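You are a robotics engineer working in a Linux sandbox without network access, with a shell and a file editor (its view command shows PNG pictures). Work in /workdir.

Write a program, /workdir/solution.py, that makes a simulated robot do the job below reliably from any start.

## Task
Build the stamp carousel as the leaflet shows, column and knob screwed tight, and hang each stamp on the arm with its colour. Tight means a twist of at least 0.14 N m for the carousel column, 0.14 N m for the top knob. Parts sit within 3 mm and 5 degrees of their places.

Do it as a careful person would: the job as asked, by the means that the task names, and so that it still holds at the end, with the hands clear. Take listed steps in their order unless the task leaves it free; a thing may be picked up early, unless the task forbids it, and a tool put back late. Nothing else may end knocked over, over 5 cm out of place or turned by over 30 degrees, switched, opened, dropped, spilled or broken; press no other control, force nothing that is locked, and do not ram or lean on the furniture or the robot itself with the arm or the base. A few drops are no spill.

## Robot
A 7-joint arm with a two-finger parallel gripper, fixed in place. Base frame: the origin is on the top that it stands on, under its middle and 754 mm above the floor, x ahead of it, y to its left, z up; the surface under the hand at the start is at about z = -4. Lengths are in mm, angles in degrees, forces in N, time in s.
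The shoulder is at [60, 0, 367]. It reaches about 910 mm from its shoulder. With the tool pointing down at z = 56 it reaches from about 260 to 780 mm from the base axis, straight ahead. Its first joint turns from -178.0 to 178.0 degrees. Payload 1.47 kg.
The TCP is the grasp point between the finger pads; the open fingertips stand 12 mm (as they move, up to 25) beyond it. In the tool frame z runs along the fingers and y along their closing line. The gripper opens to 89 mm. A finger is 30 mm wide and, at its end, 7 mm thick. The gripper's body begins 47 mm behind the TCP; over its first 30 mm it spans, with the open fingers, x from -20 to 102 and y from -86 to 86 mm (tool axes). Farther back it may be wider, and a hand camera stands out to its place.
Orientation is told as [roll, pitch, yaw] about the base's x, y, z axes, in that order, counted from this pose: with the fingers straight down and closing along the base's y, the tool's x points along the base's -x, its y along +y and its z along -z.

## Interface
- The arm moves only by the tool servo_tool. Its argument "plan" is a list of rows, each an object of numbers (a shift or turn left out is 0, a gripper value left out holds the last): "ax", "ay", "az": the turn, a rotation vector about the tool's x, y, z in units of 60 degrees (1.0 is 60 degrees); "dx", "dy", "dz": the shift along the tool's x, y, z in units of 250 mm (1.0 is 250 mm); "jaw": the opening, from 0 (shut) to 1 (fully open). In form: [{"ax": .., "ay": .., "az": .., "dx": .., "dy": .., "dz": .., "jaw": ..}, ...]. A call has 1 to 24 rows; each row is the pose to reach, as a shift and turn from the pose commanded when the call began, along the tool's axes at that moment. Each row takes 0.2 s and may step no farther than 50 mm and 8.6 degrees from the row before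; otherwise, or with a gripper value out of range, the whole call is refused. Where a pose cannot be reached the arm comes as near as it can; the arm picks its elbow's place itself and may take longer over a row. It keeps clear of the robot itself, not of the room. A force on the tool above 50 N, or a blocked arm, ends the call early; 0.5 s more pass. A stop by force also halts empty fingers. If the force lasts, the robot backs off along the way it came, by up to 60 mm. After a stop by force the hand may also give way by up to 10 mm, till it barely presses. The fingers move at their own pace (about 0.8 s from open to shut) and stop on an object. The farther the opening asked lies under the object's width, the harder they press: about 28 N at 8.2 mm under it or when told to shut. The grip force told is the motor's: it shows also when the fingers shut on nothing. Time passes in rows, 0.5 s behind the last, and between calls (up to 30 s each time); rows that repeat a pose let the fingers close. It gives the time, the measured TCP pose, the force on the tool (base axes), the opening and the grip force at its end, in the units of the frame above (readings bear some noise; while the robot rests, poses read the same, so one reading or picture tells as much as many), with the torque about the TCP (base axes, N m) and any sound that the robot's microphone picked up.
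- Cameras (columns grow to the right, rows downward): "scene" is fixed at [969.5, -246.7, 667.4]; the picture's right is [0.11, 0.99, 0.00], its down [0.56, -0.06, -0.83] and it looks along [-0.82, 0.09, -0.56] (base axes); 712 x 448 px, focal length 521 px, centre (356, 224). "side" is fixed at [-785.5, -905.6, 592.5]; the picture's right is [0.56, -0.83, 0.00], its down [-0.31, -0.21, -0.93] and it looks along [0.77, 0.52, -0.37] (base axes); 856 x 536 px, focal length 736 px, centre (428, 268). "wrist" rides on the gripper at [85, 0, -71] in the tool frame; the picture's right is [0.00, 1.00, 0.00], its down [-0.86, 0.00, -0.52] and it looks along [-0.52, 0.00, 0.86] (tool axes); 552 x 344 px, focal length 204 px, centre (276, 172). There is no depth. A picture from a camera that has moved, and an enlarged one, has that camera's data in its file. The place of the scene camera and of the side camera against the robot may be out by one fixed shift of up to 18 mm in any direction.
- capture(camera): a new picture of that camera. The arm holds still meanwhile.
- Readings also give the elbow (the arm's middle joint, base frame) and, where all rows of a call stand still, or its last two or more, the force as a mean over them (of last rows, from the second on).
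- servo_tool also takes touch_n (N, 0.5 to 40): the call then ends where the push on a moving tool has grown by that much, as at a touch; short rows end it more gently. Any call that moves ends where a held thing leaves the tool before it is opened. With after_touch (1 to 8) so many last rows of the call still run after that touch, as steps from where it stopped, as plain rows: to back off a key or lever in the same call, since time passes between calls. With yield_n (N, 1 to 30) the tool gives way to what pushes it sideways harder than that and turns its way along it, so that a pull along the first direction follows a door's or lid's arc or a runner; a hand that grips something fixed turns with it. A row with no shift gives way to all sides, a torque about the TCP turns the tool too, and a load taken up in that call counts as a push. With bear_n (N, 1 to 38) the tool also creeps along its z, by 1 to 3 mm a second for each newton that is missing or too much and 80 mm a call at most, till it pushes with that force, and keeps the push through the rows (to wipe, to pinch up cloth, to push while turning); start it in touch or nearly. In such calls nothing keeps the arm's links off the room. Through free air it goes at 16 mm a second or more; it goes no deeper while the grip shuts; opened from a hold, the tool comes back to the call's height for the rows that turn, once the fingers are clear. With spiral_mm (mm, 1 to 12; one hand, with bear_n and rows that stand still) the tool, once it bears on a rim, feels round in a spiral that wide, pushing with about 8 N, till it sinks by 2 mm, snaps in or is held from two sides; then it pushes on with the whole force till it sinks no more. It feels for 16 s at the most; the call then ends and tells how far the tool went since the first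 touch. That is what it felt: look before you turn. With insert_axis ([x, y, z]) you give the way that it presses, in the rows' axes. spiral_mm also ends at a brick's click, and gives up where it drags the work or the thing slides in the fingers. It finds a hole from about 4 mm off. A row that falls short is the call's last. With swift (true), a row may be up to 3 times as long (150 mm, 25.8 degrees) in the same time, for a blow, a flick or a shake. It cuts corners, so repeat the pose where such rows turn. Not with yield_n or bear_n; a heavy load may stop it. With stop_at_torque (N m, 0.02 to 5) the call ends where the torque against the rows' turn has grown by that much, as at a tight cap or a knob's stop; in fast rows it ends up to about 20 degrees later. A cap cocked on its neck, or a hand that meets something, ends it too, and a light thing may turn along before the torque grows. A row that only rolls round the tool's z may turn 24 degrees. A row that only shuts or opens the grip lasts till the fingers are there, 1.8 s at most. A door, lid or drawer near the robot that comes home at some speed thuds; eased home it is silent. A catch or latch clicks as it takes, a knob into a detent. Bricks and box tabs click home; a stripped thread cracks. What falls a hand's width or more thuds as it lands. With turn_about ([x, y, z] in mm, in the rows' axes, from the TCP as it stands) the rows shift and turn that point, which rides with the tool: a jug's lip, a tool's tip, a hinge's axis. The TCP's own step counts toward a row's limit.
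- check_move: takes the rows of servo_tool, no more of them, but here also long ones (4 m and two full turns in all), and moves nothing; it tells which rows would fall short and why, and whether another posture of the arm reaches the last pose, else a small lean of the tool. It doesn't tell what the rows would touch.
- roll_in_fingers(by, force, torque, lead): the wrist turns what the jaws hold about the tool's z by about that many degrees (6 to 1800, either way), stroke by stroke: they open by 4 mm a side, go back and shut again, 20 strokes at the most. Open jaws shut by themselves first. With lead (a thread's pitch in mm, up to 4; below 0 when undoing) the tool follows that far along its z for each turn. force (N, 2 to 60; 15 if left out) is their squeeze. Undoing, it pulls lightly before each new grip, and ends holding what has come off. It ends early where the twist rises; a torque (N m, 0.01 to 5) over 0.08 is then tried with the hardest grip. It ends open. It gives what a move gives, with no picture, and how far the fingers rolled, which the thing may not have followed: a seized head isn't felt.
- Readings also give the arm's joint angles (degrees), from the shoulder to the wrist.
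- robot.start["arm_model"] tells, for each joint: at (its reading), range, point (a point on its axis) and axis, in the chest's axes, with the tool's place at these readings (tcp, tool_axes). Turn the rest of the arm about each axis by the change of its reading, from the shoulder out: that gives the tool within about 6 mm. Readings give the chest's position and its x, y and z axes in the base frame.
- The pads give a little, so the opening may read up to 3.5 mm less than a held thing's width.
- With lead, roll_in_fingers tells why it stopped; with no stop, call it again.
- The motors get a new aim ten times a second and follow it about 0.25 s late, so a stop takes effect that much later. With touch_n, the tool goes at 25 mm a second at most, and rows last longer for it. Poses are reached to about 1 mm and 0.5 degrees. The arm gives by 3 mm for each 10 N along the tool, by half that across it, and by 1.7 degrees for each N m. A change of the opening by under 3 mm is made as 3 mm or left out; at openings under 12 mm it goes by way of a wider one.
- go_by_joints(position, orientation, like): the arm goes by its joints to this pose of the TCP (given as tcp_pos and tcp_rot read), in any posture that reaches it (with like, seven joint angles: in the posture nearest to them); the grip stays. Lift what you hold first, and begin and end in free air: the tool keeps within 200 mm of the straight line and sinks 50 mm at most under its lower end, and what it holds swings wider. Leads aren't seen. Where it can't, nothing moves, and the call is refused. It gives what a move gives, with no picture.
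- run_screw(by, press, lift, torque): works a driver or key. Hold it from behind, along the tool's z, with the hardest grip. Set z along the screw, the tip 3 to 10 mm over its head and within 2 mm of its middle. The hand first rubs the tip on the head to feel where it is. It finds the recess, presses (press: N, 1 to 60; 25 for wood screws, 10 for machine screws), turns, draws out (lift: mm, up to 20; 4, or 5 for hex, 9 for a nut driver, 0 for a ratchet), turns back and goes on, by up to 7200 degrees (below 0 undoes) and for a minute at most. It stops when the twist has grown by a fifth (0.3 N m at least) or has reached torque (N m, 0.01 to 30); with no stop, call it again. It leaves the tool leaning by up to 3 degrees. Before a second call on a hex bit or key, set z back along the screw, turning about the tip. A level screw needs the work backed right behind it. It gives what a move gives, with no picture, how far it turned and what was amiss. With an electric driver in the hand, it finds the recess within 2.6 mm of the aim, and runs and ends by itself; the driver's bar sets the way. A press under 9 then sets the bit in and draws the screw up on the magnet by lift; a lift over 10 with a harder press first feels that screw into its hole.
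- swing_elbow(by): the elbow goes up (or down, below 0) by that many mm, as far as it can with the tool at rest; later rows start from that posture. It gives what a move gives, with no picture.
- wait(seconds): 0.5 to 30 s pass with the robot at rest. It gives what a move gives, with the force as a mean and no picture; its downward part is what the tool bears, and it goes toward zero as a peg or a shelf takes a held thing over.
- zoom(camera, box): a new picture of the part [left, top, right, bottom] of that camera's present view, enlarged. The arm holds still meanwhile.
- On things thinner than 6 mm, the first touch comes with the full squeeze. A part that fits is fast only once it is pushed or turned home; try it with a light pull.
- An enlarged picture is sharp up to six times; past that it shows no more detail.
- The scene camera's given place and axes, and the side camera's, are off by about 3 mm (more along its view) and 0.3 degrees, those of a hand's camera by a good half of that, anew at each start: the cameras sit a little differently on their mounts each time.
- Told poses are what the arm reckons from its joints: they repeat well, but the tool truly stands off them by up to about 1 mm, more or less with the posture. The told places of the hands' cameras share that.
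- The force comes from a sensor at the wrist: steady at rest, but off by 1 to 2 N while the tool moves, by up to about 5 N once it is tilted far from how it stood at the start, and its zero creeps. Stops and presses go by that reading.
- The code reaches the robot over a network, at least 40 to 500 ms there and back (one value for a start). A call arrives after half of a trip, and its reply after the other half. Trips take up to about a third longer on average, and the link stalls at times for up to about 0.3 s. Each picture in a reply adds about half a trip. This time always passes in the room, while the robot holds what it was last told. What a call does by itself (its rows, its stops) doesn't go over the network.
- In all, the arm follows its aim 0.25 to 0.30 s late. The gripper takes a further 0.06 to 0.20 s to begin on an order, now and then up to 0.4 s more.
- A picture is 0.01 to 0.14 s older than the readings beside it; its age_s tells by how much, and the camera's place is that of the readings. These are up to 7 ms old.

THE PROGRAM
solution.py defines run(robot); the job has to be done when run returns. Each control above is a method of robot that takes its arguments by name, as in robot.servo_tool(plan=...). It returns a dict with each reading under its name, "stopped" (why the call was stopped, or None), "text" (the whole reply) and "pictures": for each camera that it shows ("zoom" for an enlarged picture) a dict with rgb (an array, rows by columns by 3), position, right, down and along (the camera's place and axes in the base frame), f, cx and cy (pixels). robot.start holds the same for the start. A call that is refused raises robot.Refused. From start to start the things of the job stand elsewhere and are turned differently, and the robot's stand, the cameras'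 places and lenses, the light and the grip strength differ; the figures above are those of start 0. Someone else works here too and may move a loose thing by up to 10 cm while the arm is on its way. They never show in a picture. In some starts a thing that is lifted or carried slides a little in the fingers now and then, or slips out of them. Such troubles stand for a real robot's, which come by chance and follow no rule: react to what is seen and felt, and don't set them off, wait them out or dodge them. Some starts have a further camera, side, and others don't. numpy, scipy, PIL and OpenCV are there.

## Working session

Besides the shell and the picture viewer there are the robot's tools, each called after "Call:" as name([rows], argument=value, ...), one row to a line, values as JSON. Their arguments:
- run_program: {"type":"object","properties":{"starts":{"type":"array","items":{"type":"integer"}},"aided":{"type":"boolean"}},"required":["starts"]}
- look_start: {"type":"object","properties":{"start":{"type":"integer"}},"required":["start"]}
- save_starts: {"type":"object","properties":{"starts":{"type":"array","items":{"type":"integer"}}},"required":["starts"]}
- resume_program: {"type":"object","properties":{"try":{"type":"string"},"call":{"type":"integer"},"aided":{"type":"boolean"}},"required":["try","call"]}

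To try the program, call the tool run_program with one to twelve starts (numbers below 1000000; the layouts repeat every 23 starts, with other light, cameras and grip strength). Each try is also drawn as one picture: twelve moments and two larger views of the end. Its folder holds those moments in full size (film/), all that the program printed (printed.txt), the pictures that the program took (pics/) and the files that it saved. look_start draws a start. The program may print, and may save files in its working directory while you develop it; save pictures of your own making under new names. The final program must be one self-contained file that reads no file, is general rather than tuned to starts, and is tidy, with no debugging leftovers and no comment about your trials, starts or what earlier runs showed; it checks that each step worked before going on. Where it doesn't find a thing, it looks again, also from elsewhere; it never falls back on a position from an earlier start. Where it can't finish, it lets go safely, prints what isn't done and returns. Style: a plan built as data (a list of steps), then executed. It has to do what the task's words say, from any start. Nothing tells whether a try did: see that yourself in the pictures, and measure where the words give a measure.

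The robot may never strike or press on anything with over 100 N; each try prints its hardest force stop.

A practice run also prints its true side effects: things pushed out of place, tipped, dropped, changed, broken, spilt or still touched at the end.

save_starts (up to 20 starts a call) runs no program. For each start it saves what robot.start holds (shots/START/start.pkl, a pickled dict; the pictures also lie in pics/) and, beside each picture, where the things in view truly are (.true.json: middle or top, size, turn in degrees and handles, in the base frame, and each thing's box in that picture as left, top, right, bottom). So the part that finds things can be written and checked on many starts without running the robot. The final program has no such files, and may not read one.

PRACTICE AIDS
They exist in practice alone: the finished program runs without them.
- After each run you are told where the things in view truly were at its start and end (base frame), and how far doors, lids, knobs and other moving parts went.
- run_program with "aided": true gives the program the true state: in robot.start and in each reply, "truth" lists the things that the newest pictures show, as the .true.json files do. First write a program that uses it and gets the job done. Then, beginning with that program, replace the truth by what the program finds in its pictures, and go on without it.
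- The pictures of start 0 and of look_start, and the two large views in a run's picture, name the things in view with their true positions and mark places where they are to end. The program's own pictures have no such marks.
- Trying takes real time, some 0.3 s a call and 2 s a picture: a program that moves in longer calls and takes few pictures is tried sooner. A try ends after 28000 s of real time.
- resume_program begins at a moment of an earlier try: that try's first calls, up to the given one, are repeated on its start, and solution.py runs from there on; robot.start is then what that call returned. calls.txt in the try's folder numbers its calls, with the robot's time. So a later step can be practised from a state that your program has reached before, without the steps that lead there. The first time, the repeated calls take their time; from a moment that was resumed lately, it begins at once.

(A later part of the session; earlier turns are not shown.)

```bash
cd /workdir && cat src/60_planner.py src/80_plan.py
```

```text
# ---------------------------------------------------------------- choosing grips and routes

CRUISE = 315.0        # over the desk: the lowest point of hand and load on the way from place to place
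LOOKOUT_HEIGHT = 440.0
RISES = (255, 110)    # the same where they leave the vertical over a place
LEANS = (0, 10, -10, 20, -20, 30, -30, 35, -35, 40, -40, 45, -45, -50, -55)
SWIVELS = (0, 30, -30, 60, -60)
OPENING = 14.0        # how much wider than a part the fingers open
FIRST_TURN = 100.0    # that starts a thread
STROKE = 175.0        # of the wrist between two grips on a thread


def holds_for(shape, lean):
    """Poses of the tool in the frame of the part that it grips, from all round."""
    headings = np.arange(0, 360, 90 if shape.seat else 15)
    shift = shape.grip_shift * np.clip(lean / 35, -1, 1)
    return pose_at(shape.grip_height * UP) @ hand_axes(headings, lean) @ pose_at((-shift, 0, -fingertip(shape.width)))


def holds_for_fallen(shape, pose, leans):
    """The same for a part that has fallen over: the fingers' lowest corner reaches just under its axis."""
    headings = bearing(-pose[:3, 2]) + np.arange(0, 360, 180 if tilt_of(pose) < 150 else 30)
    headings, leans = grid(headings, leans).T
    corner = np.outer(np.clip(leans / 20, -1, 1), (15, 0, 0)) + fingertip(shape.width) * UP
    under_axis = carry(pose, shape.handle * UP) - (shape.width / 2 - 4.5) * UP
    return inv(pose) @ shifted(hand_axes(headings, leans), under_axis) @ pose_at(-corner)


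def way_in(name):
    """The poses by which a part comes to its place, in the frame of that place."""
    if name in FORKS:
        outside = 21 + SHAPES[name].radius
        return pose_at([(outside, 0, 16), (0, 0, 16), (0, 0, 12)])
    if name in THREAD_LENGTH:
        turns = spin(np.linspace(0, -FIRST_TURN, 4)[[0, 0, 1, 2, 3]])
        return shifted(turns, np.outer(THREAD_LENGTH[name] + np.array([12, 0, 0, 0, 0]), UP))
    return pose_at([(0, 0, COLUMN_TOP - STACK[name] + 10), (0, 0, 0)])


def way_down(grips):
    """The tool's poses by which open fingers come down to these grips."""
    closing = grips[..., :3, 1]
    return np.stack([shifted(grips, 60 * unit(UP - closing * closing[..., 2:])), grips], -3)


def way_up(part, grips):
    """The tool's poses by which a part is lifted; one that lies under the robot's plate is first drawn out."""
    points, aside = part.cloud[:, :2], np.zeros(3)
    depths = np.c_[points - PLATE[0, :2], PLATE[1, :2] - points] + 12
    depths = depths[depths.min(1) > 0].max(0, initial=0)
    if not depths.any():
        return way_down(grips)[..., :1, :, :]
    aside[depths.argmin() % 2] = depths.min() * np.sign(depths.argmin() - 1.5)
    return shifted(grips[..., None, :, :], [22 * UP, 22 * UP + aside, 60 * UP + aside])


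@dataclass
class Route:
    """The tool's poses from high over a place down to the work and up again."""

    cost: float = np.inf
    hold: np.ndarray = None
    poses: np.ndarray = None
    joints: np.ndarray = None  # at the first pose


def cheapest(routes):
    return min(routes, key=lambda route: route.cost)


class Planner:
    def __init__(self, start, scene):
        self.chain, self.scene = Chain(start), scene
        self.axis = self.chain.shoulder * (1, 1, 0)
        self.bounds = self.homes = None
        self.shunned = []  # postures from which the present step has failed
        plate = np.concatenate([grid(np.linspace(*PLATE[:, 0], across), np.linspace(*PLATE[:, 1], along), PLATE[1:, 2])
                                for across, along in ((5, 70), (60, 5))])
        trunk = self.axis + circle(70, np.arange(110, 440, 20)[:, None], np.arange(0, 360, 15)).reshape(-1, 3)
        self.body = np.r_[plate, trunk]

    def note_bounds(self):
        """The room is known to be free over the ground that the parts and the robot stand on."""
        ground = np.concatenate([self.body, *(part.cloud for part in self.scene.known())])
        self.bounds = ConvexHull(ground[:, :2]).equations
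        self.homes = np.array([part.middle for part in self.scene.known() if part.shape.seat or part.name in FORKS])

    def lookout(self, azimuth, radius, lean):
        """A high pose to look from."""
        pose = shifted(hand_axes(azimuth, lean), self.axis + circle(radius, LOOKOUT_HEIGHT, azimuth))
        return self.postures(pose[None, None])[0]

    def lookouts_over(self, point):
        way = (point - self.axis)[:2]
        return [self.lookout(np.clip(bearing(way) + aside, -135, 105), np.clip(norm(way), 380, 540), -20)
                for aside in (0, 22, -22)]

    def lookouts(self, parts):
        """Where to look for the parts from, and whether to look thoroughly there."""
        for part in parts:
            if part.pose is not None and not part.quality:
                yield from zip(self.lookouts_over(part.middle), (False, True, True))
        for azimuth in range(-105, 71, 35):
            yield self.lookout(azimuth, 430, -30), False
        for azimuth in range(88, -130, -35):
            yield self.lookout(azimuth, 530, -30), True
        for azimuth in range(-130, 106, 39):
            yield self.lookout(azimuth, 380, -12), True

    def postures(self, paths):
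        """For each path the arm's least awkward way to follow it."""
        goals = np.repeat(paths, len(SWIVELS), 0)
        first, worst = self.chain.solve(goals[:, 0], swivel=np.tile(SWIVELS, len(paths)))
        joints = first.copy()
        for k in range(1, goals.shape[1]):
            left = np.isfinite(worst)
            if left.any():
                joints[left], cost = self.chain.advance(goals[left, k], joints[left])
                worst[left] = np.maximum(worst[left], cost)
        for joints in self.shunned:
            alike = abs(first - joints) < (20, 20, 20, 20, 30, 30, 40)
            worst += 2 * alike[:, :6].all(1) + 2 * alike.all(1)
        picks = worst.reshape(len(paths), -1).argmin(1) + np.arange(len(paths)) * len(SWIVELS)
        return [Route(worst[k], None, goals[k], first[k]) for k in picks]

    def obstacles(self, part, ahead=()):
        """Points on what is in a part's way: the carousel, with the names in ahead on it, and all else."""
        carousel, rest = [np.zeros((0, 3))], [self.body]
        for other in self.scene.known(part):
            cloud = carry(self.scene.place_of(other.name), other.shape.cloud) if other.name in ahead else other.cloud
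            (carousel if other.mounted or other.name in ("foot", *ahead) else rest).append(cloud)
        return np.concatenate(carousel), np.concatenate(rest)

    @staticmethod
    def clearance(poses, boxes, points, limit=20):
        """For each row of poses how near the boxes that ride on them come to the points."""
        nearest = np.full(len(poses), float(limit))
        low, high = boxes[:, 0].min(0) - limit, boxes[:, 1].max(0) + limit
        for k, row in enumerate(poses):
            swept = carry(row, grid(*np.c_[low, high])).reshape(-1, 3)
            local = carry(inv(row), points[np.all((points > swept.min(0)) & (points < swept.max(0)), 1)])
            local = local[np.all((local > low) & (local < high), -1)][:, None]
            nearest[k] = norm(local - np.clip(local, boxes[:, 0], boxes[:, 1]), axis=-1).min(initial=limit)
        return nearest

    def crowding(self, part, holds, paths, obstacles):
        """Grows as the hand and its load come near things or reach out over unknown ground."""
        steps = np.linspace(0, 1, 7)[1:, None, None]
        tools = (paths[:, :-1, None] + steps * np.diff(paths, axis=1)[:, :, None]).reshape(len(paths), -1, 4, 4)
        loads, shape, (carousel, rest) = tools @ inv(holds)[:, None], part.shape, obstacles
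        boxes = np.r_[hand_boxes(shape.width + OPENING), finger_boxes(shape.width)[::4]]
        corners = carry(tools, np.concatenate([grid(*box.T) for box in boxes]))
        heights = corners[..., 2] - self.scene.level
        hand = self.clearance(tools, boxes, np.r_[carousel, rest, self.scene.board])
        load = np.minimum(self.clearance(loads, shape.boxes, rest),
                          self.clearance(np.r_["1", loads[:, :6], loads[:, -6:]], shape.boxes, carousel))
        beyond = np.max(corners[..., :2] @ self.bounds[:, :2].T + self.bounds[:, 2], -1) - 15 - 0.15 * heights
        cost = 8 * (1 - hand / 20) ** 4 + 12 * (1 - load / 20) ** 6 + np.max(beyond * (heights < 290), (1, 2)) / 15
        return np.where((hand > 1.5) & (heights.min((1, 2)) > 1.5), cost, np.inf)

    def routes(self, part, holds, works, ahead=()):
        """A route for each hold, given the tool's poses at the work."""
        obstacles, routes = self.obstacles(part, ahead), [Route() for _ in holds]
        floor = self.scene.level + np.maximum(holds[:, 2, 3], 30)
        for toll, rise in enumerate(RISES):
            above = works[:, [0, -1]].copy()
            above[..., 2, 3] = np.maximum(above[..., 2, 3] + 20, (floor + rise)[:, None])
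            outward = (carry(above, (0, 0, -200)) - self.axis) * (1, 1, 0)
            top = shifted(above, unit(outward) * np.clip(norm(outward, axis=-1, keepdims=True), 380, 530) - outward)
            top[..., 2, 3] = (floor + CRUISE)[:, None]
            paths = np.concatenate([top[:, :1], above[:, :1], works, above[:, 1:], top[:, 1:]], 1)
            left = np.flatnonzero((tilt_of(works[:, 0]) > 110) & [route.cost > 4 for route in routes])
            costs = self.crowding(part, holds[left], paths[left], obstacles) + 1.5 * toll if len(left) else np.zeros(0)
            left, costs = left[np.isfinite(costs)], costs[np.isfinite(costs)]
            for k, cost, route in zip(left, costs, self.postures(paths[left]) if len(left) else ()):
                routes[k] = cheapest([routes[k], Route(route.cost + cost, holds[k], route.poses, route.joints)])
        return routes

    def to_grip(self, part, holds, ahead=()):
        grips = part.pose @ holds
        return self.routes(part, holds, np.concatenate([way_down(grips), way_up(part, grips)], 1), ahead)

    def to_place(self, part, holds, ahead=()):
        return self.routes(part, holds, self.scene.place_of(part.name) @ way_in(part.name) @ holds[:, None], ahead)

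    def over_leans(self, part, routes_for):
        """The best of the routes that holds of any lean have, upright ones first."""
        best = Route()
        for lean in LEANS:
            toll = abs(lean) / 12
            if best.cost < toll + 2.5:
                break
            route = cheapest(routes_for(holds_for(part.shape, lean)))
            route.cost += toll
            best = cheapest([best, route])
        return best

    def to_take(self, part):
        """The best route to a grip that brings a part to its place, or else nearer to that."""
        if tilt_of(part.pose) < 60:
            route = self.to_fetch(part)
            return route if np.isfinite(route.cost) else self.to_shift(part)
        holds = holds_for_fallen(part.shape, part.pose, span(55, 5))
        routes = self.to_grip(part, holds)
        for route, slant in zip(routes, tilt_of(holds @ FINGERS_DOWN)):
            route.cost += max(slant, 45) / 3
        return cheapest(routes)

    def to_set_down(self, part, hold):
        """The best route to put a load where a part has stood: upright, or else ready to be stood up."""
        shape, around = part.shape, np.concatenate([*self.obstacles(part), self.scene.board])
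        homes = self.homes * (1, 1, 0) + self.scene.level * UP
        options = [(np.eye(4), [hold])]
        if shape.tilts:
            lying = shape.stances([min(shape.tilts, key=lambda tilt: abs(tilt - 90))])[0]
            options += [(lying, [spin(-bearing(hold[:3, 2])) @ hold, holds_for_fallen(shape, lying, [-42])[0]])]
        for stance, holds in options:
            rests = shifted(spin(np.arange(0, 360, 20)) @ stance, homes[:, None]).reshape(-1, 4, 4)
            rests = rests[self.clearance(rests[:, None], shape.boxes, around) > 10]
            visits = [self.routes(part, np.tile(hold, (len(rests), 1, 1)), way_down(rests @ hold)) for hold in holds]
            costs = np.sum([[route.cost for route in routes] for routes in visits], 0)
            if np.isfinite(costs).any():
                return visits[0][costs.argmin()]
        return Route()

    def to_fetch(self, part, ahead=()):
        """The best route to a grip with which the part also goes to its place."""
        def routes_for(holds):
            onward = np.array([route.cost for route in self.to_place(part, holds, ahead)])
            if np.isinf(onward.min()):
                return [Route()]
            routes = self.to_grip(part, holds, ahead)
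            for route, cost in zip(routes, onward):
                route.cost += cost if part.shape.seat else onward.min()
            return routes
        return self.over_leans(part, routes_for)

    def to_shift(self, part):
        """The best route to any grip on a part; a hanging stamp is taken above its fork."""
        rise = STAMP_HANGS_AT + 7 - part.shape.grip_height if part.mounted else 0
        return self.over_leans(part, lambda holds: self.to_grip(part, raised(holds, rise)))

    def to_turn(self, part):
        """The best route to turn a part on its thread, at a height that suits the whole thread."""
        holds = holds_for(part.shape, 0)
        if part.shape is COLUMN:
            holds[:, 2, 3] = COLUMN.height + THREAD_LENGTH["column"] + 2 - PALM
        else:
            holds = raised(holds, -2)
        grips = self.scene.place_of(part.name) @ holds
        strokes = grips[:, None] @ spin(np.linspace(0, STROKE, 7)[1:])
        return cheapest(self.routes(part, holds, np.concatenate([way_down(grips), strokes], 1)))

    def choose_yaw(self):
        """Turns the wheels' places so that wheels and stamps are easiest to bring there."""
        scene, costs = self.scene, {}

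        def ahead(name):
            return ORDER[:ORDER.index(name)]

        outward = bearing(scene.foot.middle - self.axis)
        for yaw in outward + np.array([45, 25, 65, 0]):
            scene.yaws = dict.fromkeys(ARM_COLOURS, yaw)
            hangs = [self.over_leans(part, lambda holds: self.to_place(part, holds, ahead(part.name))).cost
                     for part in scene.known() if part.name in FORKS and not part.mounted]
            costs[yaw] = max(hangs, default=0)
            if costs[yaw] < 6:
                break
        best, costs = min(costs, key=costs.get), {}
        for yaw in best + np.arange(0, 360, 90):
            scene.yaws = dict.fromkeys(ARM_COLOURS, yaw)
            costs[yaw] = sum(self.to_fetch(part, ahead(part.name)).cost for part in scene.known() if part.shape.seat)
        scene.yaws = dict.fromkeys(ARM_COLOURS, min(costs, key=costs.get))


# ---------------------------------------------------------------- the plan

TRIES = 9


@dataclass(frozen=True)
class Step:
    text: str
    action: object
    arguments: tuple = ()


def build_plan():
    """The leaflet's steps in its order, with a look round before and after."""
    plan = [Step("find the parts", Builder.survey)]
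    for name in ORDER:
        if name in THREAD_LENGTH:
            actions = {"screw on": Builder.start_thread, "tighten": Builder.tighten}
        else:
            actions = {"hang": Builder.hang} if name in FORKS else {"slide on": Builder.slide_on}
        plan += [Step(f"{verb} the {name}", action, (name,)) for verb, action in actions.items()]
    return plan + [Step("inspect the carousel", Builder.inspect), Step("take the hand away", Builder.withdraw)]


def attempt(builder, step):
    """Tries a step until it has worked, now and then with a new grip; gives the last trouble if it never has."""
    builder.planner.shunned = []
    for tried in range(TRIES):
        P('STEP', step.text.replace(' the ', ' '))  #DEV
        try:
            if tried % 3 == 0:
                builder.put_aside()
            step.action(builder, *step.arguments)
            return None
        except (Trouble, builder.arm.robot.Refused) as error:
            trouble = error
            P('TROUBLE', trouble); print(step.text, '-', str(trouble)[:70])  #DEV
            builder.planner.shunned.append(builder.route.joints)
    return trouble


def run(robot):
    builder, plan = Builder(robot), build_plan()
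    for done, step in enumerate(plan):
        if _skip(builder, done): continue  #DEV
        trouble = attempt(builder, step)
        if trouble:
            print(f"Stopped: {trouble}.")
            print("Not done:", "; ".join(step.text for step in plan[done:-1] or [step]))
            attempt(builder, plan[-1])
            return
```

```bash
cd /workdir && cat src/70_builder.py; cat mk lg sm tb; cat dev/hooks.py
```

```text
# ---------------------------------------------------------------- the work

SNUG, TIGHT_ENOUGH, TIGHT = 0.07, 0.16, 0.21  # twists in N m


class Builder:
    """Carries out the steps of the plan. Each one raises Trouble unless it has worked, and may be tried again."""

    def __init__(self, robot):
        self.arm = Arm(robot)
        self.scene = Scene(Camera(self.arm))
        self.planner = Planner(robot.start, self.scene)
        self.load = self.hold = None  # the part in the fingers, and the tool's pose in its frame
        self.route = Route(joints=self.arm.joints)
        self.way_out = [raised(self.arm.pose, max(0, LOOKOUT_HEIGHT - self.arm.pose[2, 3]))]

    # -- moving

    def try_move(self, path, **options):
        arrived = self.arm.follow(path, **options)
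        self.track_load()
        return arrived

    def move(self, path, **options):
        if not self.try_move(path, **options):
            raise Trouble(self.arm.hitch)

    def track_load(self):
        part = self.load
        if part is None:
            return
        part.pose = self.arm.pose @ inv(self.hold)
        if self.arm.gap < 4:
            self.load, place = None, self.scene.place_of(part.name)
            if norm((part.pose - place)[:2, 3]) < 12:
                part.mounted, part.pose = True, place
            else:
                self.scene.lose(part)
            raise Trouble(f"the {part.name} slipped out of the fingers")

    def leave(self):
        """Goes up from the work to travelling height."""
        while path := [pose for pose in self.way_out if pose[2, 3] > self.arm.pose[2, 3] - 4]:
            if self.try_move(path):
                break
            if self.arm.reading["stopped"]:
                raise Trouble(self.arm.hitch)
            self.way_out = path[1:]
        self.way_out = []
        if self.load is None and self.arm.gap < FULL_GAP - 3:
            self.arm.set_gap(FULL_GAP)

    def travel(self, route):
        """Goes to the first pose of a route, in its posture."""
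        if np.isinf(route.cost):
            raise Trouble("there is no free way within the arm's reach")
        self.leave()
        self.route, goal, start = route, route.poses[0], self.arm.joints
        floor = min(goal[2, 3], self.arm.pose[2, 3])
        stages = np.linspace(start, route.joints, 2 + int(abs(route.joints - start)[:6].max() / 60))[1:]
        for joints, pose in zip(stages[:-1], self.planner.chain.forward(stages)[0]):
            self.arm.take_posture(raised(pose, max(0, floor - pose[2, 3])), joints)
            self.track_load()
        arrived = self.arm.take_posture(goal, route.joints)
        self.track_load()
        if not arrived:
            self.move([goal])

    def reach(self, parts, plan_route):
        """Gets over the place of a route that is still free when the hand is there."""
        for _ in range(4):
            self.find(parts)
            self.travel(plan_route())
            if self.scene.review(self.route.poses[3][:3, 3], self.load):
                return
        raise Trouble("things keep changing places")

    def descend(self, part):
        """Goes down the route to the last pose before the work on a part."""
        if self.load is None:
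            self.arm.set_gap(part.shape.width + OPENING)
        if not self.arm.can_follow(self.route.poses[1:]):
            raise Trouble("the arm would fall short on its route")
        self.hold, self.way_out = self.route.hold, list(self.route.poses[2::-1])
        self.move(self.route.poses[1:3])

    # -- looking

    def find(self, parts):
        """Looks for those of the parts that are missing, from one lookout after another."""
        lookouts = self.planner.lookouts(parts)
        while missing := [part.name for part in parts if not part.quality]:
            route, thorough = next(lookouts, (None, None))
            if route is None:
                raise Trouble("not found: " + ", ".join(missing))
            if np.isfinite(route.cost):
                self.travel(route)
                self.scene.glance(thorough)
        for part in parts:
            self.scene.settle(part)

    def check_hold(self):
        """Sees how the load sits in the fingers; tells whether it showed."""
        part = self.load
        frame = part.pose @ pose_at(part.shape.handle * UP, yaw_of(self.hold @ FINGERS_DOWN) * UP)
        sighting = self.scene.sight(part, IN_FINGERS, frame)
        if sighting.quality < FOUND:
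            slid = self.scene.sight(part, SLID_IN_FINGERS, frame)
            sighting = slid if slid.quality > sighting.quality + 0.1 else sighting
        if sighting.quality > 0.4:
            self.hold = inv(sighting.pose) @ sighting.view.tool
            self.track_load()
        return sighting.quality > 0.4

    def check_mounted(self, parts, gauges):
        """Sees where the carousel stands, by the gauges, and that the parts are on it."""
        scene, lookouts = self.scene, self.planner.lookouts_over(self.scene.foot.middle)
        while True:
            gauges = [gauge for gauge in gauges if not scene.measure_carousel(scene.parts[gauge])]
            parts = [part for part in parts if gauges or not scene.measure(part)]
            if not parts and not gauges:
                return
            if not lookouts:
                break
            self.travel(lookouts.pop())
        scene.lose(scene.foot if gauges else parts[0])
        raise Trouble(f"the {gauges[0] if gauges else parts[0].name} does not show in its place")

    # -- handling

    def shut_on(self, part):
        self.arm.set_gap(0)
        gap = self.arm.gap
        if abs(gap - part.shape.width) > 3.5:
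            self.arm.set_gap(part.shape.width + OPENING)
            raise Trouble(f"the fingers shut to {gap} mm, which is not the width of the {part.name}")

    def grip(self, part):
        """Goes down the route and takes a part, with a look at it before each move."""
        self.descend(part)
        if self.scene.measure(part):
            near, grip = way_down(part.pose @ self.hold)
            self.way_out[0] = near
            if not self.try_move([near, grip], pace=5, touch_n=6) and apart(self.arm.pose, grip)[0] > 3:
                raise Trouble(self.arm.hitch)
            if self.scene.measure(part) and apart(part.pose @ self.hold, grip)[0] < 5:
                self.shut_on(part)
                self.load = part
                return
        if not part.mounted:
            part.quality = 0
        raise Trouble(f"the {part.name} is not where it was")

    def bring(self, part):
        """Fetches a part to the carousel; gives the tool's poses that take it the rest of the way."""
        def to_place():
            holds = spin([0] if part.shape.seat else np.arange(0, 360, 15)) @ self.hold
            return cheapest(self.planner.to_place(part, holds))

        if self.load is not part:
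            self.put_aside()
            self.reach([self.scene.foot, part], lambda: self.planner.to_take(part))
            self.grip(part)
            lift = way_up(part, self.arm.aim)
            self.way_out = [*lift, *self.route.poses[-2:]]
            self.move(lift, pace=10)
        if np.isinf(to_place().cost):
            self.put_aside()
            raise Trouble(f"the {part.name} cannot go to its place as it was held")
        self.reach([self.scene.foot], to_place)
        self.descend(part)
        if not self.check_hold():
            raise Trouble(f"the {part.name} does not show in the fingers")
        if apart(self.hold, self.route.hold)[1] > 8:
            raise Trouble(f"the {part.name} has turned in the fingers")
        if not self.scene.confirm_carousel():
            raise Trouble("the carousel is not where it was")
        way = self.scene.place_of(part.name) @ way_in(part.name) @ self.hold
        self.move(way[:1], pace=10)
        self.way_out[0] = way[0]
        return way

    def let_go(self, mounted=True):
        """Leaves the load where it is and rises to where it can be seen."""
        part, self.load = self.load, None
        self.arm.set_gap(part.shape.width + OPENING)
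        part.mounted = mounted
        if mounted:
            part.pose = self.scene.place_of(part.name)
        self.way_out = list(self.route.poses[-2:])
        self.move([raised(self.arm.aim, 65)], pace=20)

    def put_aside(self):
        """Sets the load, if there is one, down on the desk."""
        part = self.load
        if part is None:
            return
        self.reach([], lambda: self.planner.to_set_down(part, self.hold))
        self.descend(part)
        rest = self.route.poses[3] @ inv(self.hold)
        self.check_hold()
        if self.try_move(way_down(raised(rest, -10) @ self.hold), pace=2, touch_n=3):
            raise Trouble(f"the {part.name} does not meet the desk")
        self.let_go(mounted=False)

    def shift_stamp(self, part, place):
        """Takes a hanging stamp by its head and moves it to a place close by; its wheel follows."""
        self.travel(self.planner.to_shift(part))
        self.grip(part)
        self.try_move([shifted(self.arm.aim, (place - part.pose)[:3, 3] * (1, 1, 0))], pace=1, touch_n=4)
        self.let_go()

    # -- turning

    def swing_back(self, part, start):
        self.arm.set_gap(part.shape.width + OPENING)
        self.arm.roll(30 - (yaw_of(inv(start) @ self.arm.aim) + 30) % 360)
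        self.move([start], pace=5)

    def run_down(self, part, start):
        """Turns a part along its thread until it is snug; gives the start of a stroke, centred by feel."""
        for _ in range(int(THREAD_LENGTH[part.name] / THREAD_PITCH * 360 / STROKE) + 4):
            idle = self.arm.force
            self.shut_on(part)
            free = self.arm.roll(STROKE, 8, THREAD_PITCH, stop_at_torque=SNUG)
            start = shifted(start, (self.arm.force - idle) * GIVE * (0.7, 0.7, 0))
            self.swing_back(part, start)
            if not free:
                return start
        raise Trouble(f"the {part.name} turns without getting snug")

    def wrench(self, part, start):
        """Twists a snug part while bearing down on it, so that the foot stays put; gives the twist reached."""
        self.arm.rest()
        idle_force, idle_twist, twists = self.arm.force, self.arm.twist, [0]
        if part.shape is COLUMN:
            if self.try_move([raised(start, -14)], pace=0.7, touch_n=3):
                raise Trouble("the palm does not meet the column")
            self.arm.bear(idle_force + 10 * UP)
        self.shut_on(part)
        gripped = self.arm.pose
        for press in np.linspace(15, 30, 10):
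            if (self.arm.force - idle_force)[2] < press - 4 and apart(gripped, self.arm.pose)[0] < 2.5:
                self.arm.bear(idle_force + press * UP)
            self.arm.roll(3 + 50 * (TIGHT - twists[-1]), 3)
            twists.append(self.arm.twist - idle_twist)
            loose = len(twists) > 3 and max(twists) < SNUG
            if loose or twists[-1] >= TIGHT or TIGHT_ENOUGH + 0.01 < twists[-1] <= twists[-2]:
                break
        P('TWIST', np.round(twists, 2))  #DEV
        self.try_move([shifted(self.arm.aim, (self.arm.pose - self.arm.aim)[:3, 3])])
        self.swing_back(part, start)
        return max(twists)

    # -- the steps

    def survey(self):
        self.leave()
        if not self.scene.camera.calibrate():
            self.travel(self.planner.lookout(bearing(self.arm.pose[:3, 3]) - 20, 430, 0))
            raise Trouble("the fingers do not show in the hand camera")
        self.find(list(self.scene.parts.values()))
        self.scene.note_board()
        self.planner.note_bounds()
        self.planner.choose_yaw()

    def start_thread(self, name):
        part = self.scene.parts[name]
        if not part.mounted:
            on_stud = self.bring(part)[1]
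            self.arm.rest()
            hanging = self.arm.force[2]
            if self.try_move([raised(on_stud, -5)], pace=1, touch_n=3):
                raise Trouble(f"the {name} met nothing")
            axis = self.scene.place_of(name)
            pressed = raised(on_stud, (self.arm.pose - on_stud)[2, 3] - 1.8)
            self.try_move(axis @ spin(np.linspace(0, -FIRST_TURN, 16)) @ inv(axis) @ pressed)
            seated = raised(self.arm.aim, (self.arm.pose - self.arm.aim)[2, 3])
            self.try_move([raised(seated, 3.5)])
            self.arm.rest()
            pull = hanging - self.arm.force[2]
            self.try_move([seated])
            P('PULL', pull, 'height', (part.pose - self.scene.place_of(name))[2, 3])  #DEV
            if pull < 2:
                raise Trouble(f"the thread of the {name} has not caught")
            self.let_go()
        self.check_mounted([part], [])

    def tighten(self, name):
        part = self.scene.parts[name]
        self.reach([self.scene.foot], lambda: self.planner.to_turn(part))
        self.descend(part)
        if not self.scene.measure(part):
            raise Trouble(f"the {name} does not show in its place")
        start = self.route.poses[3].copy()
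        start[:2, 3] = carry(part.pose, part.shape.height * UP)[:2]
        self.move(way_down(start), pace=5, touch_n=8)
        twist = self.wrench(part, self.run_down(part, start))
        self.move([raised(self.arm.aim, 95 if part.shape is COLUMN else 65)], pace=20)
        self.check_mounted([], [name if part.shape is COLUMN else "small wheel"])
        if twist < TIGHT_ENOUGH:
            raise Trouble(f"the {name} takes a twist of only {twist:.2f} N m")

    def slide_on(self, name):
        part = self.scene.parts[name]
        if not part.mounted:
            over, seat = self.bring(part)
            self.try_move([raised(over, -24)], pace=1.2, touch_n=4)
            for _ in range(4):
                if self.arm.hitch:
                    self.arm.feel_down()
                self.try_move([raised(self.arm.aim, (seat - self.arm.aim)[2, 3])], pace=4, touch_n=6)
                if self.arm.pose[2, 3] < seat[2, 3] + 3:
                    break
            else:
                raise Trouble(f"the {name} sticks on the column")
            self.let_go()
        self.check_mounted([part], [])
        self.check_mounted([], [name if part.shape.seat else "column"])

    def hang(self, name):
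        part, wheel = self.scene.parts[name], FORKS[name][0]
        if not part.mounted:
            inside = self.bring(part)[1]
            self.move([inside], pace=3, touch_n=4)
            self.way_out.insert(0, inside)
            tips = carry(self.hold, grid((-15, 15), [0], [fingertip(part.shape.width)]))
            seat = raised(self.scene.place_of(name), max(0, STAMP_HANGS_AT + 1 - tips[:, 2].min()))
            if not self.try_move([seat @ self.hold], pace=1.5, touch_n=3):
                self.move([raised(self.arm.aim, 1)])
            self.let_go()
        self.check_mounted([part], [wheel])
        place = self.scene.place_of(name)
        P('HUNG', name, (inv(place) @ part.pose)[:3, 3], np.round(list(self.scene.yaws.values()), 1))  #DEV
        if norm((part.pose - place)[:2, 3]) > 2.5:
            self.shift_stamp(part, place)
            raise Trouble(f"the {name} was off its seat")

    def inspect(self):
        """Sees that all stamps still hang and that the wheels' arms lie over each other, and mends that."""
        scene, stamps = self.scene, [self.scene.parts[name] for name in FORKS]
        for stamp in stamps:
            if not stamp.mounted:
                self.hang(stamp.name)
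        self.find([scene.foot])
        self.travel(self.planner.lookouts_over(scene.foot.middle)[0])
        self.check_mounted(stamps, list(ARM_COLOURS))
        lag = wrapped(scene.yaws["large wheel"] - scene.yaws["small wheel"])
        P('LAG', lag)  #DEV
        if abs(lag) > 3.5:
            stamp = min((stamp for stamp in stamps if stamp.shape is SMALL_STAMP),
                        key=lambda stamp: self.planner.to_shift(stamp).cost)
            turn = scene.foot.pose @ spin(np.clip(lag, -15, 15)) @ inv(scene.foot.pose)
            self.shift_stamp(stamp, turn @ scene.place_of(stamp.name))
            self.hang(stamp.name)
            raise Trouble("the wheels were out of line")

    def withdraw(self):
        self.put_aside()
        self.leave()


# mk [resume-state] [until-step]
(cat src/*.py; echo "_RESUME='$1'; _UNTIL=${2:-99}"; cat dev/hooks.py) > solution.py
python -m pyflakes solution.py 2>/dev/null | head; python -m py_compile solution.py
#!/bin/bash
# lg run from-pattern count
sed -n "/$2/,\$p" runs/$1/log.txt | sed "s/  */ /g; s/, /,/g; s/{\"joints allow.*}//; s/stopped in row/row/; s/the force on the tool changed by as much as was as.*/touch/; s/\[ /[/g" | sed "s|^ *[0-9]* ||; s|servo t [0-9.]* ||" | cut -c1-${4:-170} | head -${3:-40}
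#!/bin/bash
# sm PREFIX PATTERN [width]: grep all runs with that prefix
for d in runs/$1_*; do echo "== $d $(grep -c . $d/log.txt) $(grep STEP $d/log.txt | tail -1)"; grep -E "$2" $d/log.txt | sed 's/  */ /g; s/\[ /[/g; s/, /,/g; s/stopped in row/row/; s/the force on the tool changed.*/touch/; s/the torque grew.*/torque/; s/; the commanded.*//' | cut -c1-${3:-140}; done
#!/bin/bash
# tr RUN before after [nth trouble] [width]
n=$(grep -n TROUBLE runs/$1/log.txt | sed -n "${4:-1}p" | cut -d: -f1)
sed -n "$((n-$2)),$((n+$3))p" runs/$1/log.txt | sed 's/  */ /g; s/, /,/g; s/\[ /[/g; s/^ *[0-9]* //; s/servo t [0-9.]* //; s/stopped in row/row/; s/the force on the tool changed.*/touch/; s/Tz [-0-9.]* //' | cut -c1-${5:-125}
import time as _t, pickle as _pk
_L=open('log.txt','w'); _T0=_t.time(); _S={}
np.set_printoptions(precision=2,suppress=True,linewidth=200)
def P(*a): print('%4.0f'%(_t.time()-_T0),*a,file=_L,flush=True)
def _nm(sh): return {LARGE_STAMP:'Lstamp',SMALL_STAMP:'Sstamp'}.get(sh) or next((k for k,v in SHAPES.items() if v is sh),'fingers')
def _ps(p): return '%s tilt %.1f yaw %.1f'%(p[:3,3].round(1),tilt_of(p),yaw_of(p))
def _wrap(cls,name,after=None,before=None):
    f=cls.__dict__[name]; st=isinstance(f,staticmethod); f=getattr(cls,name)
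    def g(*a,**k):
        if before: before(*a,**k)
        r=f(*a,**k)
        if after: after(r,*a,**k)
        return r
    setattr(cls,name,staticmethod(g) if st else g)
_N=[0]; _FITS=[]; _ERR=[]
class _Rob:
    def __init__(s,r): s._r=r; s.start=_ST['start'] if _ST else r.start; s.Refused=r.Refused
    def __getattr__(s,n):
        f=getattr(s._r,n)
        def g(**k):
            _N[0]+=1
            try: r=f(**k)
            except s._r.Refused as e: _N[0]-=1; P('  #%d'%_N[0],n,'REFUSED',str(e)[:150],{a:np.round(b).tolist() for a,b in k.items() if a not in('plan','camera')}); raise
            if r.get('pictures') and 'truth' in r: _S['truth']=r['truth']
            if n=='check_move':
                if 'fall short' in r['text']: P('  #%d'%_N[0],'check',r['text'][:300].replace('\n',' '))
            elif 'tcp_pos' in r:
                P('  #%d'%_N[0],n[:5],'t',r['time'],r['tcp_pos'],'F',r.get('mean force',r['force']),'Tz',r['ft_torque'][2],'gap',r['finger_gap'],np.round(r['joint angles']).astype(int).tolist(),
                  {a:b for a,b in k.items() if a in('touch_n','stop_at_torque','bear_n')} or '',('STOP '+r['stopped'][:140]) if r['stopped'] else '',{a:r[a] for a in r if not a.startswith('stopped') and a not in('stopped','text','time','tcp_pos','tcp_rot','force','ft_torque','finger_gap','gripper_force','joint angles','elbow','chest position','chest axes','pictures','truth','mean force') and 'allow' not in a} or '')
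            return r
        return g
def _tr(shape,r):
    T=[t for t in _S.get('truth',()) if 'centre' in t and {'Lstamp':'stamp','Sstamp':'stamp'}.get(_nm(shape),_nm(shape)) in t['name']]
    if not T: return ''
    m=carry(r.pose,shape.middle); t=min(T,key=lambda t:norm(t['centre']-m))
    _S['tr']='E %s tt %s'%((m-t['centre']).round(1),t.get('tilt'))+(' ty %s'%t['yaw'] if shape.seat else '')
    return _S['tr']
def _fit(r,v,shape,pose,play,others=(),frame=None):
    P('    fit #%d'%_N[0],_nm(shape),'q %.2f'%r.quality,_ps(r.pose),_tr(shape,r))
    _FITS.append((_N[0],_nm(shape),v.tool,inv(v.tool)@v.camera,_S['arm'].gap,pose,play,[(o.name,o.pose) for o in others],frame,r.pose,r.quality,_S.get('tag')))
_wrap(View,'fit',lambda *a,**k:None if _S.get('loc') else _fit(*a,**k))
_wrap(View,'locate',lambda *a,**k:(_S.pop('loc'),_fit(*a,**k)),lambda *a,**k:_S.__setitem__('loc',1))
_wrap(Arm,'servo',lambda r,a,*x,**k:_ERR.append((_N[0],a.aim,a.pose,a.force)))
_wrap(Arm,'take_posture',lambda r,a,g,j:_ERR.append((-_N[0],g,a.pose,a.force)))
_wrap(Arm,'__init__',lambda r,a,rob:_S.__setitem__('arm',a))
_wrap(Scene,'examine',before=lambda s,sign,spot,th:P('   examine',_nm(sign.shapes[0]),spot.round()))
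_wrap(Scene,'enter',lambda r,s,v,sh,sg,o:P('   ENTER',r,[p.name for p in s.parts.values() if p.quality==sg.quality]))
_run=run
def run(robot):
    try: _run(_Rob(robot))
    except Exception:
        import traceback; P(traceback.format_exc()); raise
    finally: _pk.dump(_ERR,open('err.pkl','wb')); _pk.dump(_FITS,open('fits.pkl','wb')); P('END cpu',_t.process_time())
def _route(r,pl,part,*a):
    if not a: P('  route',part.name,'cost %.1f'%r.cost,*(('lean %.0f'%np.degrees(np.arcsin(-r.hold[2,0])),r.joints.round()) if r.cost<99 else ()))
_wrap(Planner,'to_take',_route); _wrap(Planner,'to_set_down',lambda r,pl,part,h:(P('SETDOWN'),_route(r,pl,part))); _wrap(Planner,'to_turn',_route)
_wrap(Builder,'check_hold',lambda r,b:P('HOLD',b.load.name,carry(inv(b.hold),b.load.shape.handle*UP)-carry(inv(_S['h']),b.load.shape.handle*UP),'turn',turn_of(inv(b.hold)@_S['h']),'q %.2f'%_FITS[-1][10],_S.get('tr','')),lambda b:_S.__setitem__('h',b.hold))
_wrap(Camera,'calibrate',lambda r,c:P('CAL',r,(c.mount-c.told_mount)[:3,3]))

import os as _os
_ST=_pk.load(open('/workdir/runs/'+_RESUME,'rb')) if _RESUME else None
def _skip(b,k):
    sc=b.scene; c=sc.camera
    if k>=_UNTIL: return True
    if _ST and k<_ST['k']: return True
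    if _ST and k==_ST['k']:
        for n,(po,q,m) in _ST['parts'].items(): p=sc.parts[n]; p.pose,p.quality,p.mounted=po,q,m
        sc.yaws,sc.board,c.mount,b.planner.bounds,b.planner.homes,b.way_out,b.arm.aim,b.arm.reading=_ST['rest']; _N[0]=_ST['n']
    _pk.dump(dict(k=k,n=_N[0],start=b.arm.robot.start,parts={n:(p.pose,p.quality,p.mounted) for n,p in sc.parts.items()},
       rest=(sc.yaws,sc.board,c.mount,b.planner.bounds,b.planner.homes,b.way_out,b.arm.aim,{a:v for a,v in b.arm.reading.items() if a!='pictures'})),open('s%d.pkl'%k,'wb'))
    P('STATE',k,'call',_N[0])
```

```bash
cd /workdir && ls runs | tail -24; ./sm 025 "TROUBLE|blocked|ENTER False" 150
```

```text
022_start16
023_start2
024_start25
024_start27
024_start28
024_start35
024_start36
024_start37
024_start38
024_start39
024_start40
024_start41
024_start42
024_start9
025_start28
025_start31
025_start33
025_start38
025_start40
025_start42
025_start43
025_start44
025_start45
025_start9
== runs/025_start28 754 1097 STEP take hand away
 10 ENTER False []
 57 ENTER False []
== runs/025_start31 792 1781 STEP take hand away
1158 TROUBLE the yellow stamp is not where it was
== runs/025_start33 510  846 STEP take hand away
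 523 TROUBLE the yellow stamp cannot go to its place as it was held
 562 TROUBLE the yellow stamp cannot go to its place as it was held
 605 TROUBLE the yellow stamp cannot go to its place as it was held
 623 TROUBLE the yellow stamp is not where it was
 688 TROUBLE the yellow stamp cannot go to its place as it was held
 726 TROUBLE the yellow stamp cannot go to its place as it was held
 765 TROUBLE the yellow stamp cannot go to its place as it was held
 804 TROUBLE the yellow stamp cannot go to its place as it was held
 846 TROUBLE the yellow stamp cannot go to its place as it was held
== runs/025_start38 717 1054 STEP take hand away
== runs/025_start40 708 1104 STEP take hand away
== runs/025_start42 1793 2014 STEP take hand away
 819 TROUBLE the knob takes a twist of only 0.03 N m
 912 TROUBLE the knob takes a twist of only 0.04 N m
1014 TROUBLE the white stamp slipped out of the fingers
1142 TROUBLE not found: white stamp
1272 TROUBLE not found: white stamp
1402 TROUBLE not found: white stamp
1526 TROUBLE not found: white stamp
1650 TROUBLE not found: white stamp
1784 TROUBLE not found: white stamp
1898 TROUBLE not found: white stamp
2014 TROUBLE not found: white stamp
== runs/025_start43 864 1330 STEP take hand away
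 323 TROUBLE the thread of the column has not caught
 669 TROUBLE the red stamp slipped out of the fingers
 704 #335 servo t 536.9 [377.3,-304.0,30.6] F [-0.8,0.1,-0.5] Tz 0.09 gap 36.8 [-144,-80,134,148,16,-36,89] {'touch_n': 6} STOP row 15: the arm was bl
 704 TROUBLE row 15: the arm was blocked (forearm on something outside)
 748 TROUBLE the red stamp cannot go to its place as it was held
 786 TROUBLE row 8: touch
== runs/025_start44 709 1067 STEP take hand away
== runs/025_start45 700 1158 STEP take hand away
== runs/025_start9 783 1806 STEP take hand away
```

```bash
cd /workdir && ./tb 025_start42 30 4 3 170; echo; ./tb 025_start43 22 3 2 170; grep -l "slipped" runs/02*/log.txt
```

```text
#494 [300.6,-177.5,232.7] F [-1.7,2.7,15.6] gap 27.7 [9,-36,-46,157,-32,54,-13] 
#495 [300.6,-177.2,232.7] F [-1.0,-0.1,14.5] gap 27.7 [8,-37,-46,157,-32,54,-13] 
#496 [300.5,-177.3,232.6] F [-0.6,0.4,14.5] gap 27.7 [7,-36,-45,157,-31,54,-9] 
#497 [300.5,-177.4,232.5] F [0.3,0.7,14.5] gap 27.7 [7,-36,-44,158,-30,53,-6] 
TWIST [0. 0.17 0.2 0.25]
#498 [300.7,-177.4,232.5] F [0.1,0.1,-0.5] gap 27.7 [7,-35,-44,157,-30,54,-6] 
#499 [300.6,-177.3,232.5] F [0.28,0.14,-0.97] gap 42.3 [7,-35,-44,157,-30,54,-6] 
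#500 [300.4,-177.2,232.8] F [0.3,0.1,-0.5] gap 42.3 [11,-38,-49,157,-34,56,-25] 
#501 [300.5,-177.3,232.5] F [0.8,0.1,-1.1] gap 42.3 [11,-38,-49,157,-34,56,-25] 
#502 [300.4,-177.7,298.2] F [0.9,0.1,-0.8] gap 42.3 [10,-44,-41,150,-29,69,-25] 
fit #503 small wheel q 0.91 [300.2 -177.3 181.6] tilt 0.5 yaw -178.6 E [0.1 -0.3 -1.4] tt 0 ty -179.0
STATE 12 call 503
STEP hang white stamp
route white stamp cost 1.5 lean -0 [-67. 10. 0. 96. 0. 74. 8.]
#504 [366.7,-225.6,338.7] F [0.5,-0.2,-1.0] gap 42.3 [21,-28,-50,131,-22,70,-32] 
#505 [366.4,-225.6,339.1] F [0.15,0.13,-0.95] gap 88.5 [20,-28,-49,132,-23,69,-32] 
#506 go_by t 922.2 [330.6,-362.6,404.9] F [0.5,0.0,-1.2] gap 88.5 [-24,-9,-24,114,-11,72,-12] 
#507 go_by t 924.1 [266.4,-488.8,377.6] F [0.4,-0.3,-0.8] gap 88.5 [-66,10,-2,96,0,74,8] 
fit #508 Sstamp q 0.93 [244.6 -472.7 -12.5] tilt 0.1 yaw -0.0 E [-0.4 1.3 -6. ] tt 0
fit #509 Sstamp q 0.98 [387.4 -526.3 -10.2] tilt 0.1 yaw 0.0 E [0.3 0.7 -3.7] tt 0
fit #510 Sstamp q 0.89 [287.1 -530. -11. ] tilt 0.2 yaw -0.0 E [0. 0.9 -4.5] tt 0
#511 [265.8,-488.2,378.1] F [0.52,0.19,-0.88] gap 37.2 [-65,10,-2,96,0,74,8] 
#513 [284.4,-530.3,122.8] F [0.2,0.0,-0.5] gap 37.2 [-66,36,-2,102,1,42,7] 
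fit #514 Sstamp q 0.94 [287.4 -530.5 -8.4] tilt 0.2 yaw 0.0 E [0.4 0.4 -1.9] tt 0
#515 [287.3,-529.4,61.8] F [0.3,-0.1,-1.0] gap 37.2 [-65,43,-2,101,2,35,7] {'touch_n': 6} 
fit #516 Sstamp q 0.95 [287.4 -530.7 -8. ] tilt 0.2 yaw 0.0 E [0.4 0.2 -1.5] tt 0
#517 [287.2,-529.2,61.4] F [0.46,0.05,-0.98] gap 22.4 [-65,43,-2,102,2,35,7] 
#518 [287.7,-529.6,121.0] F [0.0,0.2,-1.0] gap 22.4 [-65,36,-2,102,2,42,7] 
#519 [266.6,-488.2,376.7] F [0.5,0.2,-1.1] gap 22.4 [-63,10,-5,96,1,74,7] 
#520 go_by t 943.6 [404.6,-263.8,386.8] F [4.2,5.9,-0.3] gap 0.0 [-38,-9,1,117,0,72,36] STOP the held thing left the tool; the commanded pose is now the measured one {'he
TROUBLE the white stamp slipped out of the fingers
STEP hang white stamp
#521 [398.0,-273.3,386.7] F [0.34,0.17,-1.01] gap 88.8 [-39,-9,0,116,0,72,36] 
#522 go_by t 947.9 [404.8,-263.7,439.7] F [0.1,-0.1,-1.2] gap 88.8 [-6,-27,-26,128,-16,58,13] 
examine Lstamp [405. -264. -6.]

#298 [370.6,-109.0,128.0] F [-0.4,0.5,-0.2] gap 22.8 [-18,-1,-1,158,-1,22,5] 
#299 [347.2,-77.0,128.9] F [-0.1,0.1,-0.1] gap 22.8 [-16,-6,1,164,-1,22,10] {'touch_n': 4} 
#300 [347.3,-77.3,118.1] F [0.5,0.7,0.0] gap 22.8 [-16,-3,1,164,-1,19,10] {'touch_n': 3} 
#301 [347.3,-77.2,118.0] F [0.21,0.61,0.2] gap 37.2 [-16,-3,1,164,-1,19,10] 
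#302 [347.6,-77.3,183.0] F [-0.1,0.1,0.1] gap 37.2 [-16,-18,1,163,0,36,9] 
fit #303 large wheel q 0.88 [310.8 -26.5 87.3] tilt 2.2 yaw -145.0 E [0. -0.1 -1.7] tt 2 ty -145.0
fit #304 Lstamp q 1.00 [347.1 -79.3 44.1] tilt 0.6 yaw -55.0 E [-0.7 0. -2.4] tt 1
HUNG blue stamp [0.14 -0.55 -0.27] [-145. -145.]
STATE 7 call 304
STEP hang red stamp
route red stamp cost 6.7 lean 20 [-48. -5. 1. 120. -12. 48. -145.]
#305 [427.2,-98.6,376.9] F [0.0,0.1,0.2] gap 37.2 [-15,-19,0,128,0,71,9] 
#306 [427.3,-98.7,377.3] F [0.05,0.2,0.31] gap 88.8 [-15,-19,0,128,0,71,9] 
#307 go_by t 492.4 [392.1,-397.4,378.8] F [-0.6,0.1,0.1] gap 88.8 [-42,-5,-4,120,-13,48,-144] 
fit #308 Lstamp q 0.97 [398.1 -397.3 -13.2] tilt 0.0 yaw 0.0 E [1.1 -1.3 -6.7] tt 0
#309 [392.3,-397.1,378.7] F [-0.46,0.19,-0.09] gap 37.2 [-42,-5,-4,120,-13,48,-144] 
#311 [393.9,-397.4,122.4] F [-0.6,0.4,-0.4] gap 37.2 [-44,23,-8,131,-36,9,-121] 
fit #312 Lstamp q 0.96 [397.5 -396.9 -8.5] tilt 0.0 yaw -0.0 E [0.5 -0.9 -2. ] tt 0
#313 [397.2,-394.7,61.4] F [-0.3,0.1,0.1] gap 37.2 [-37,34,-15,128,-40,0,-113] {'touch_n': 6} 
fit #314 Lstamp q 0.96 [397.5 -397.3 -8.7] tilt 0.1 yaw -0.0 E [0.5 -1.3 -2.2] tt 0
#315 [397.2,-394.2,60.5] F [-0.22,-0.08,-0.04] gap 22.8 [-37,35,-16,128,-40,0,-113] 
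#316 [397.1,-394.0,121.4] F [-0.3,0.1,0.1] gap 0.0 [-44,23,-7,131,-37,9,-119] STOP row 7: the held thing left the tool; the commanded pose is now the measured one 
TROUBLE the red stamp slipped out of the fingers
STEP hang red stamp
#317 [392.1,-396.5,378.2] F [-0.1,0.1,0.2] gap 0.0 [-50,-5,3,120,-12,48,-145] 
#318 [392.6,-397.0,378.2] F [-0.25,0.07,0.01] gap 88.8 [-50,-5,3,120,-12,48,-145] 
runs/021_start9/log.txt
runs/024_start40/log.txt
runs/024_start42/log.txt
runs/024_start9/log.txt
runs/025_start42/log.txt
runs/025_start43/log.txt
```

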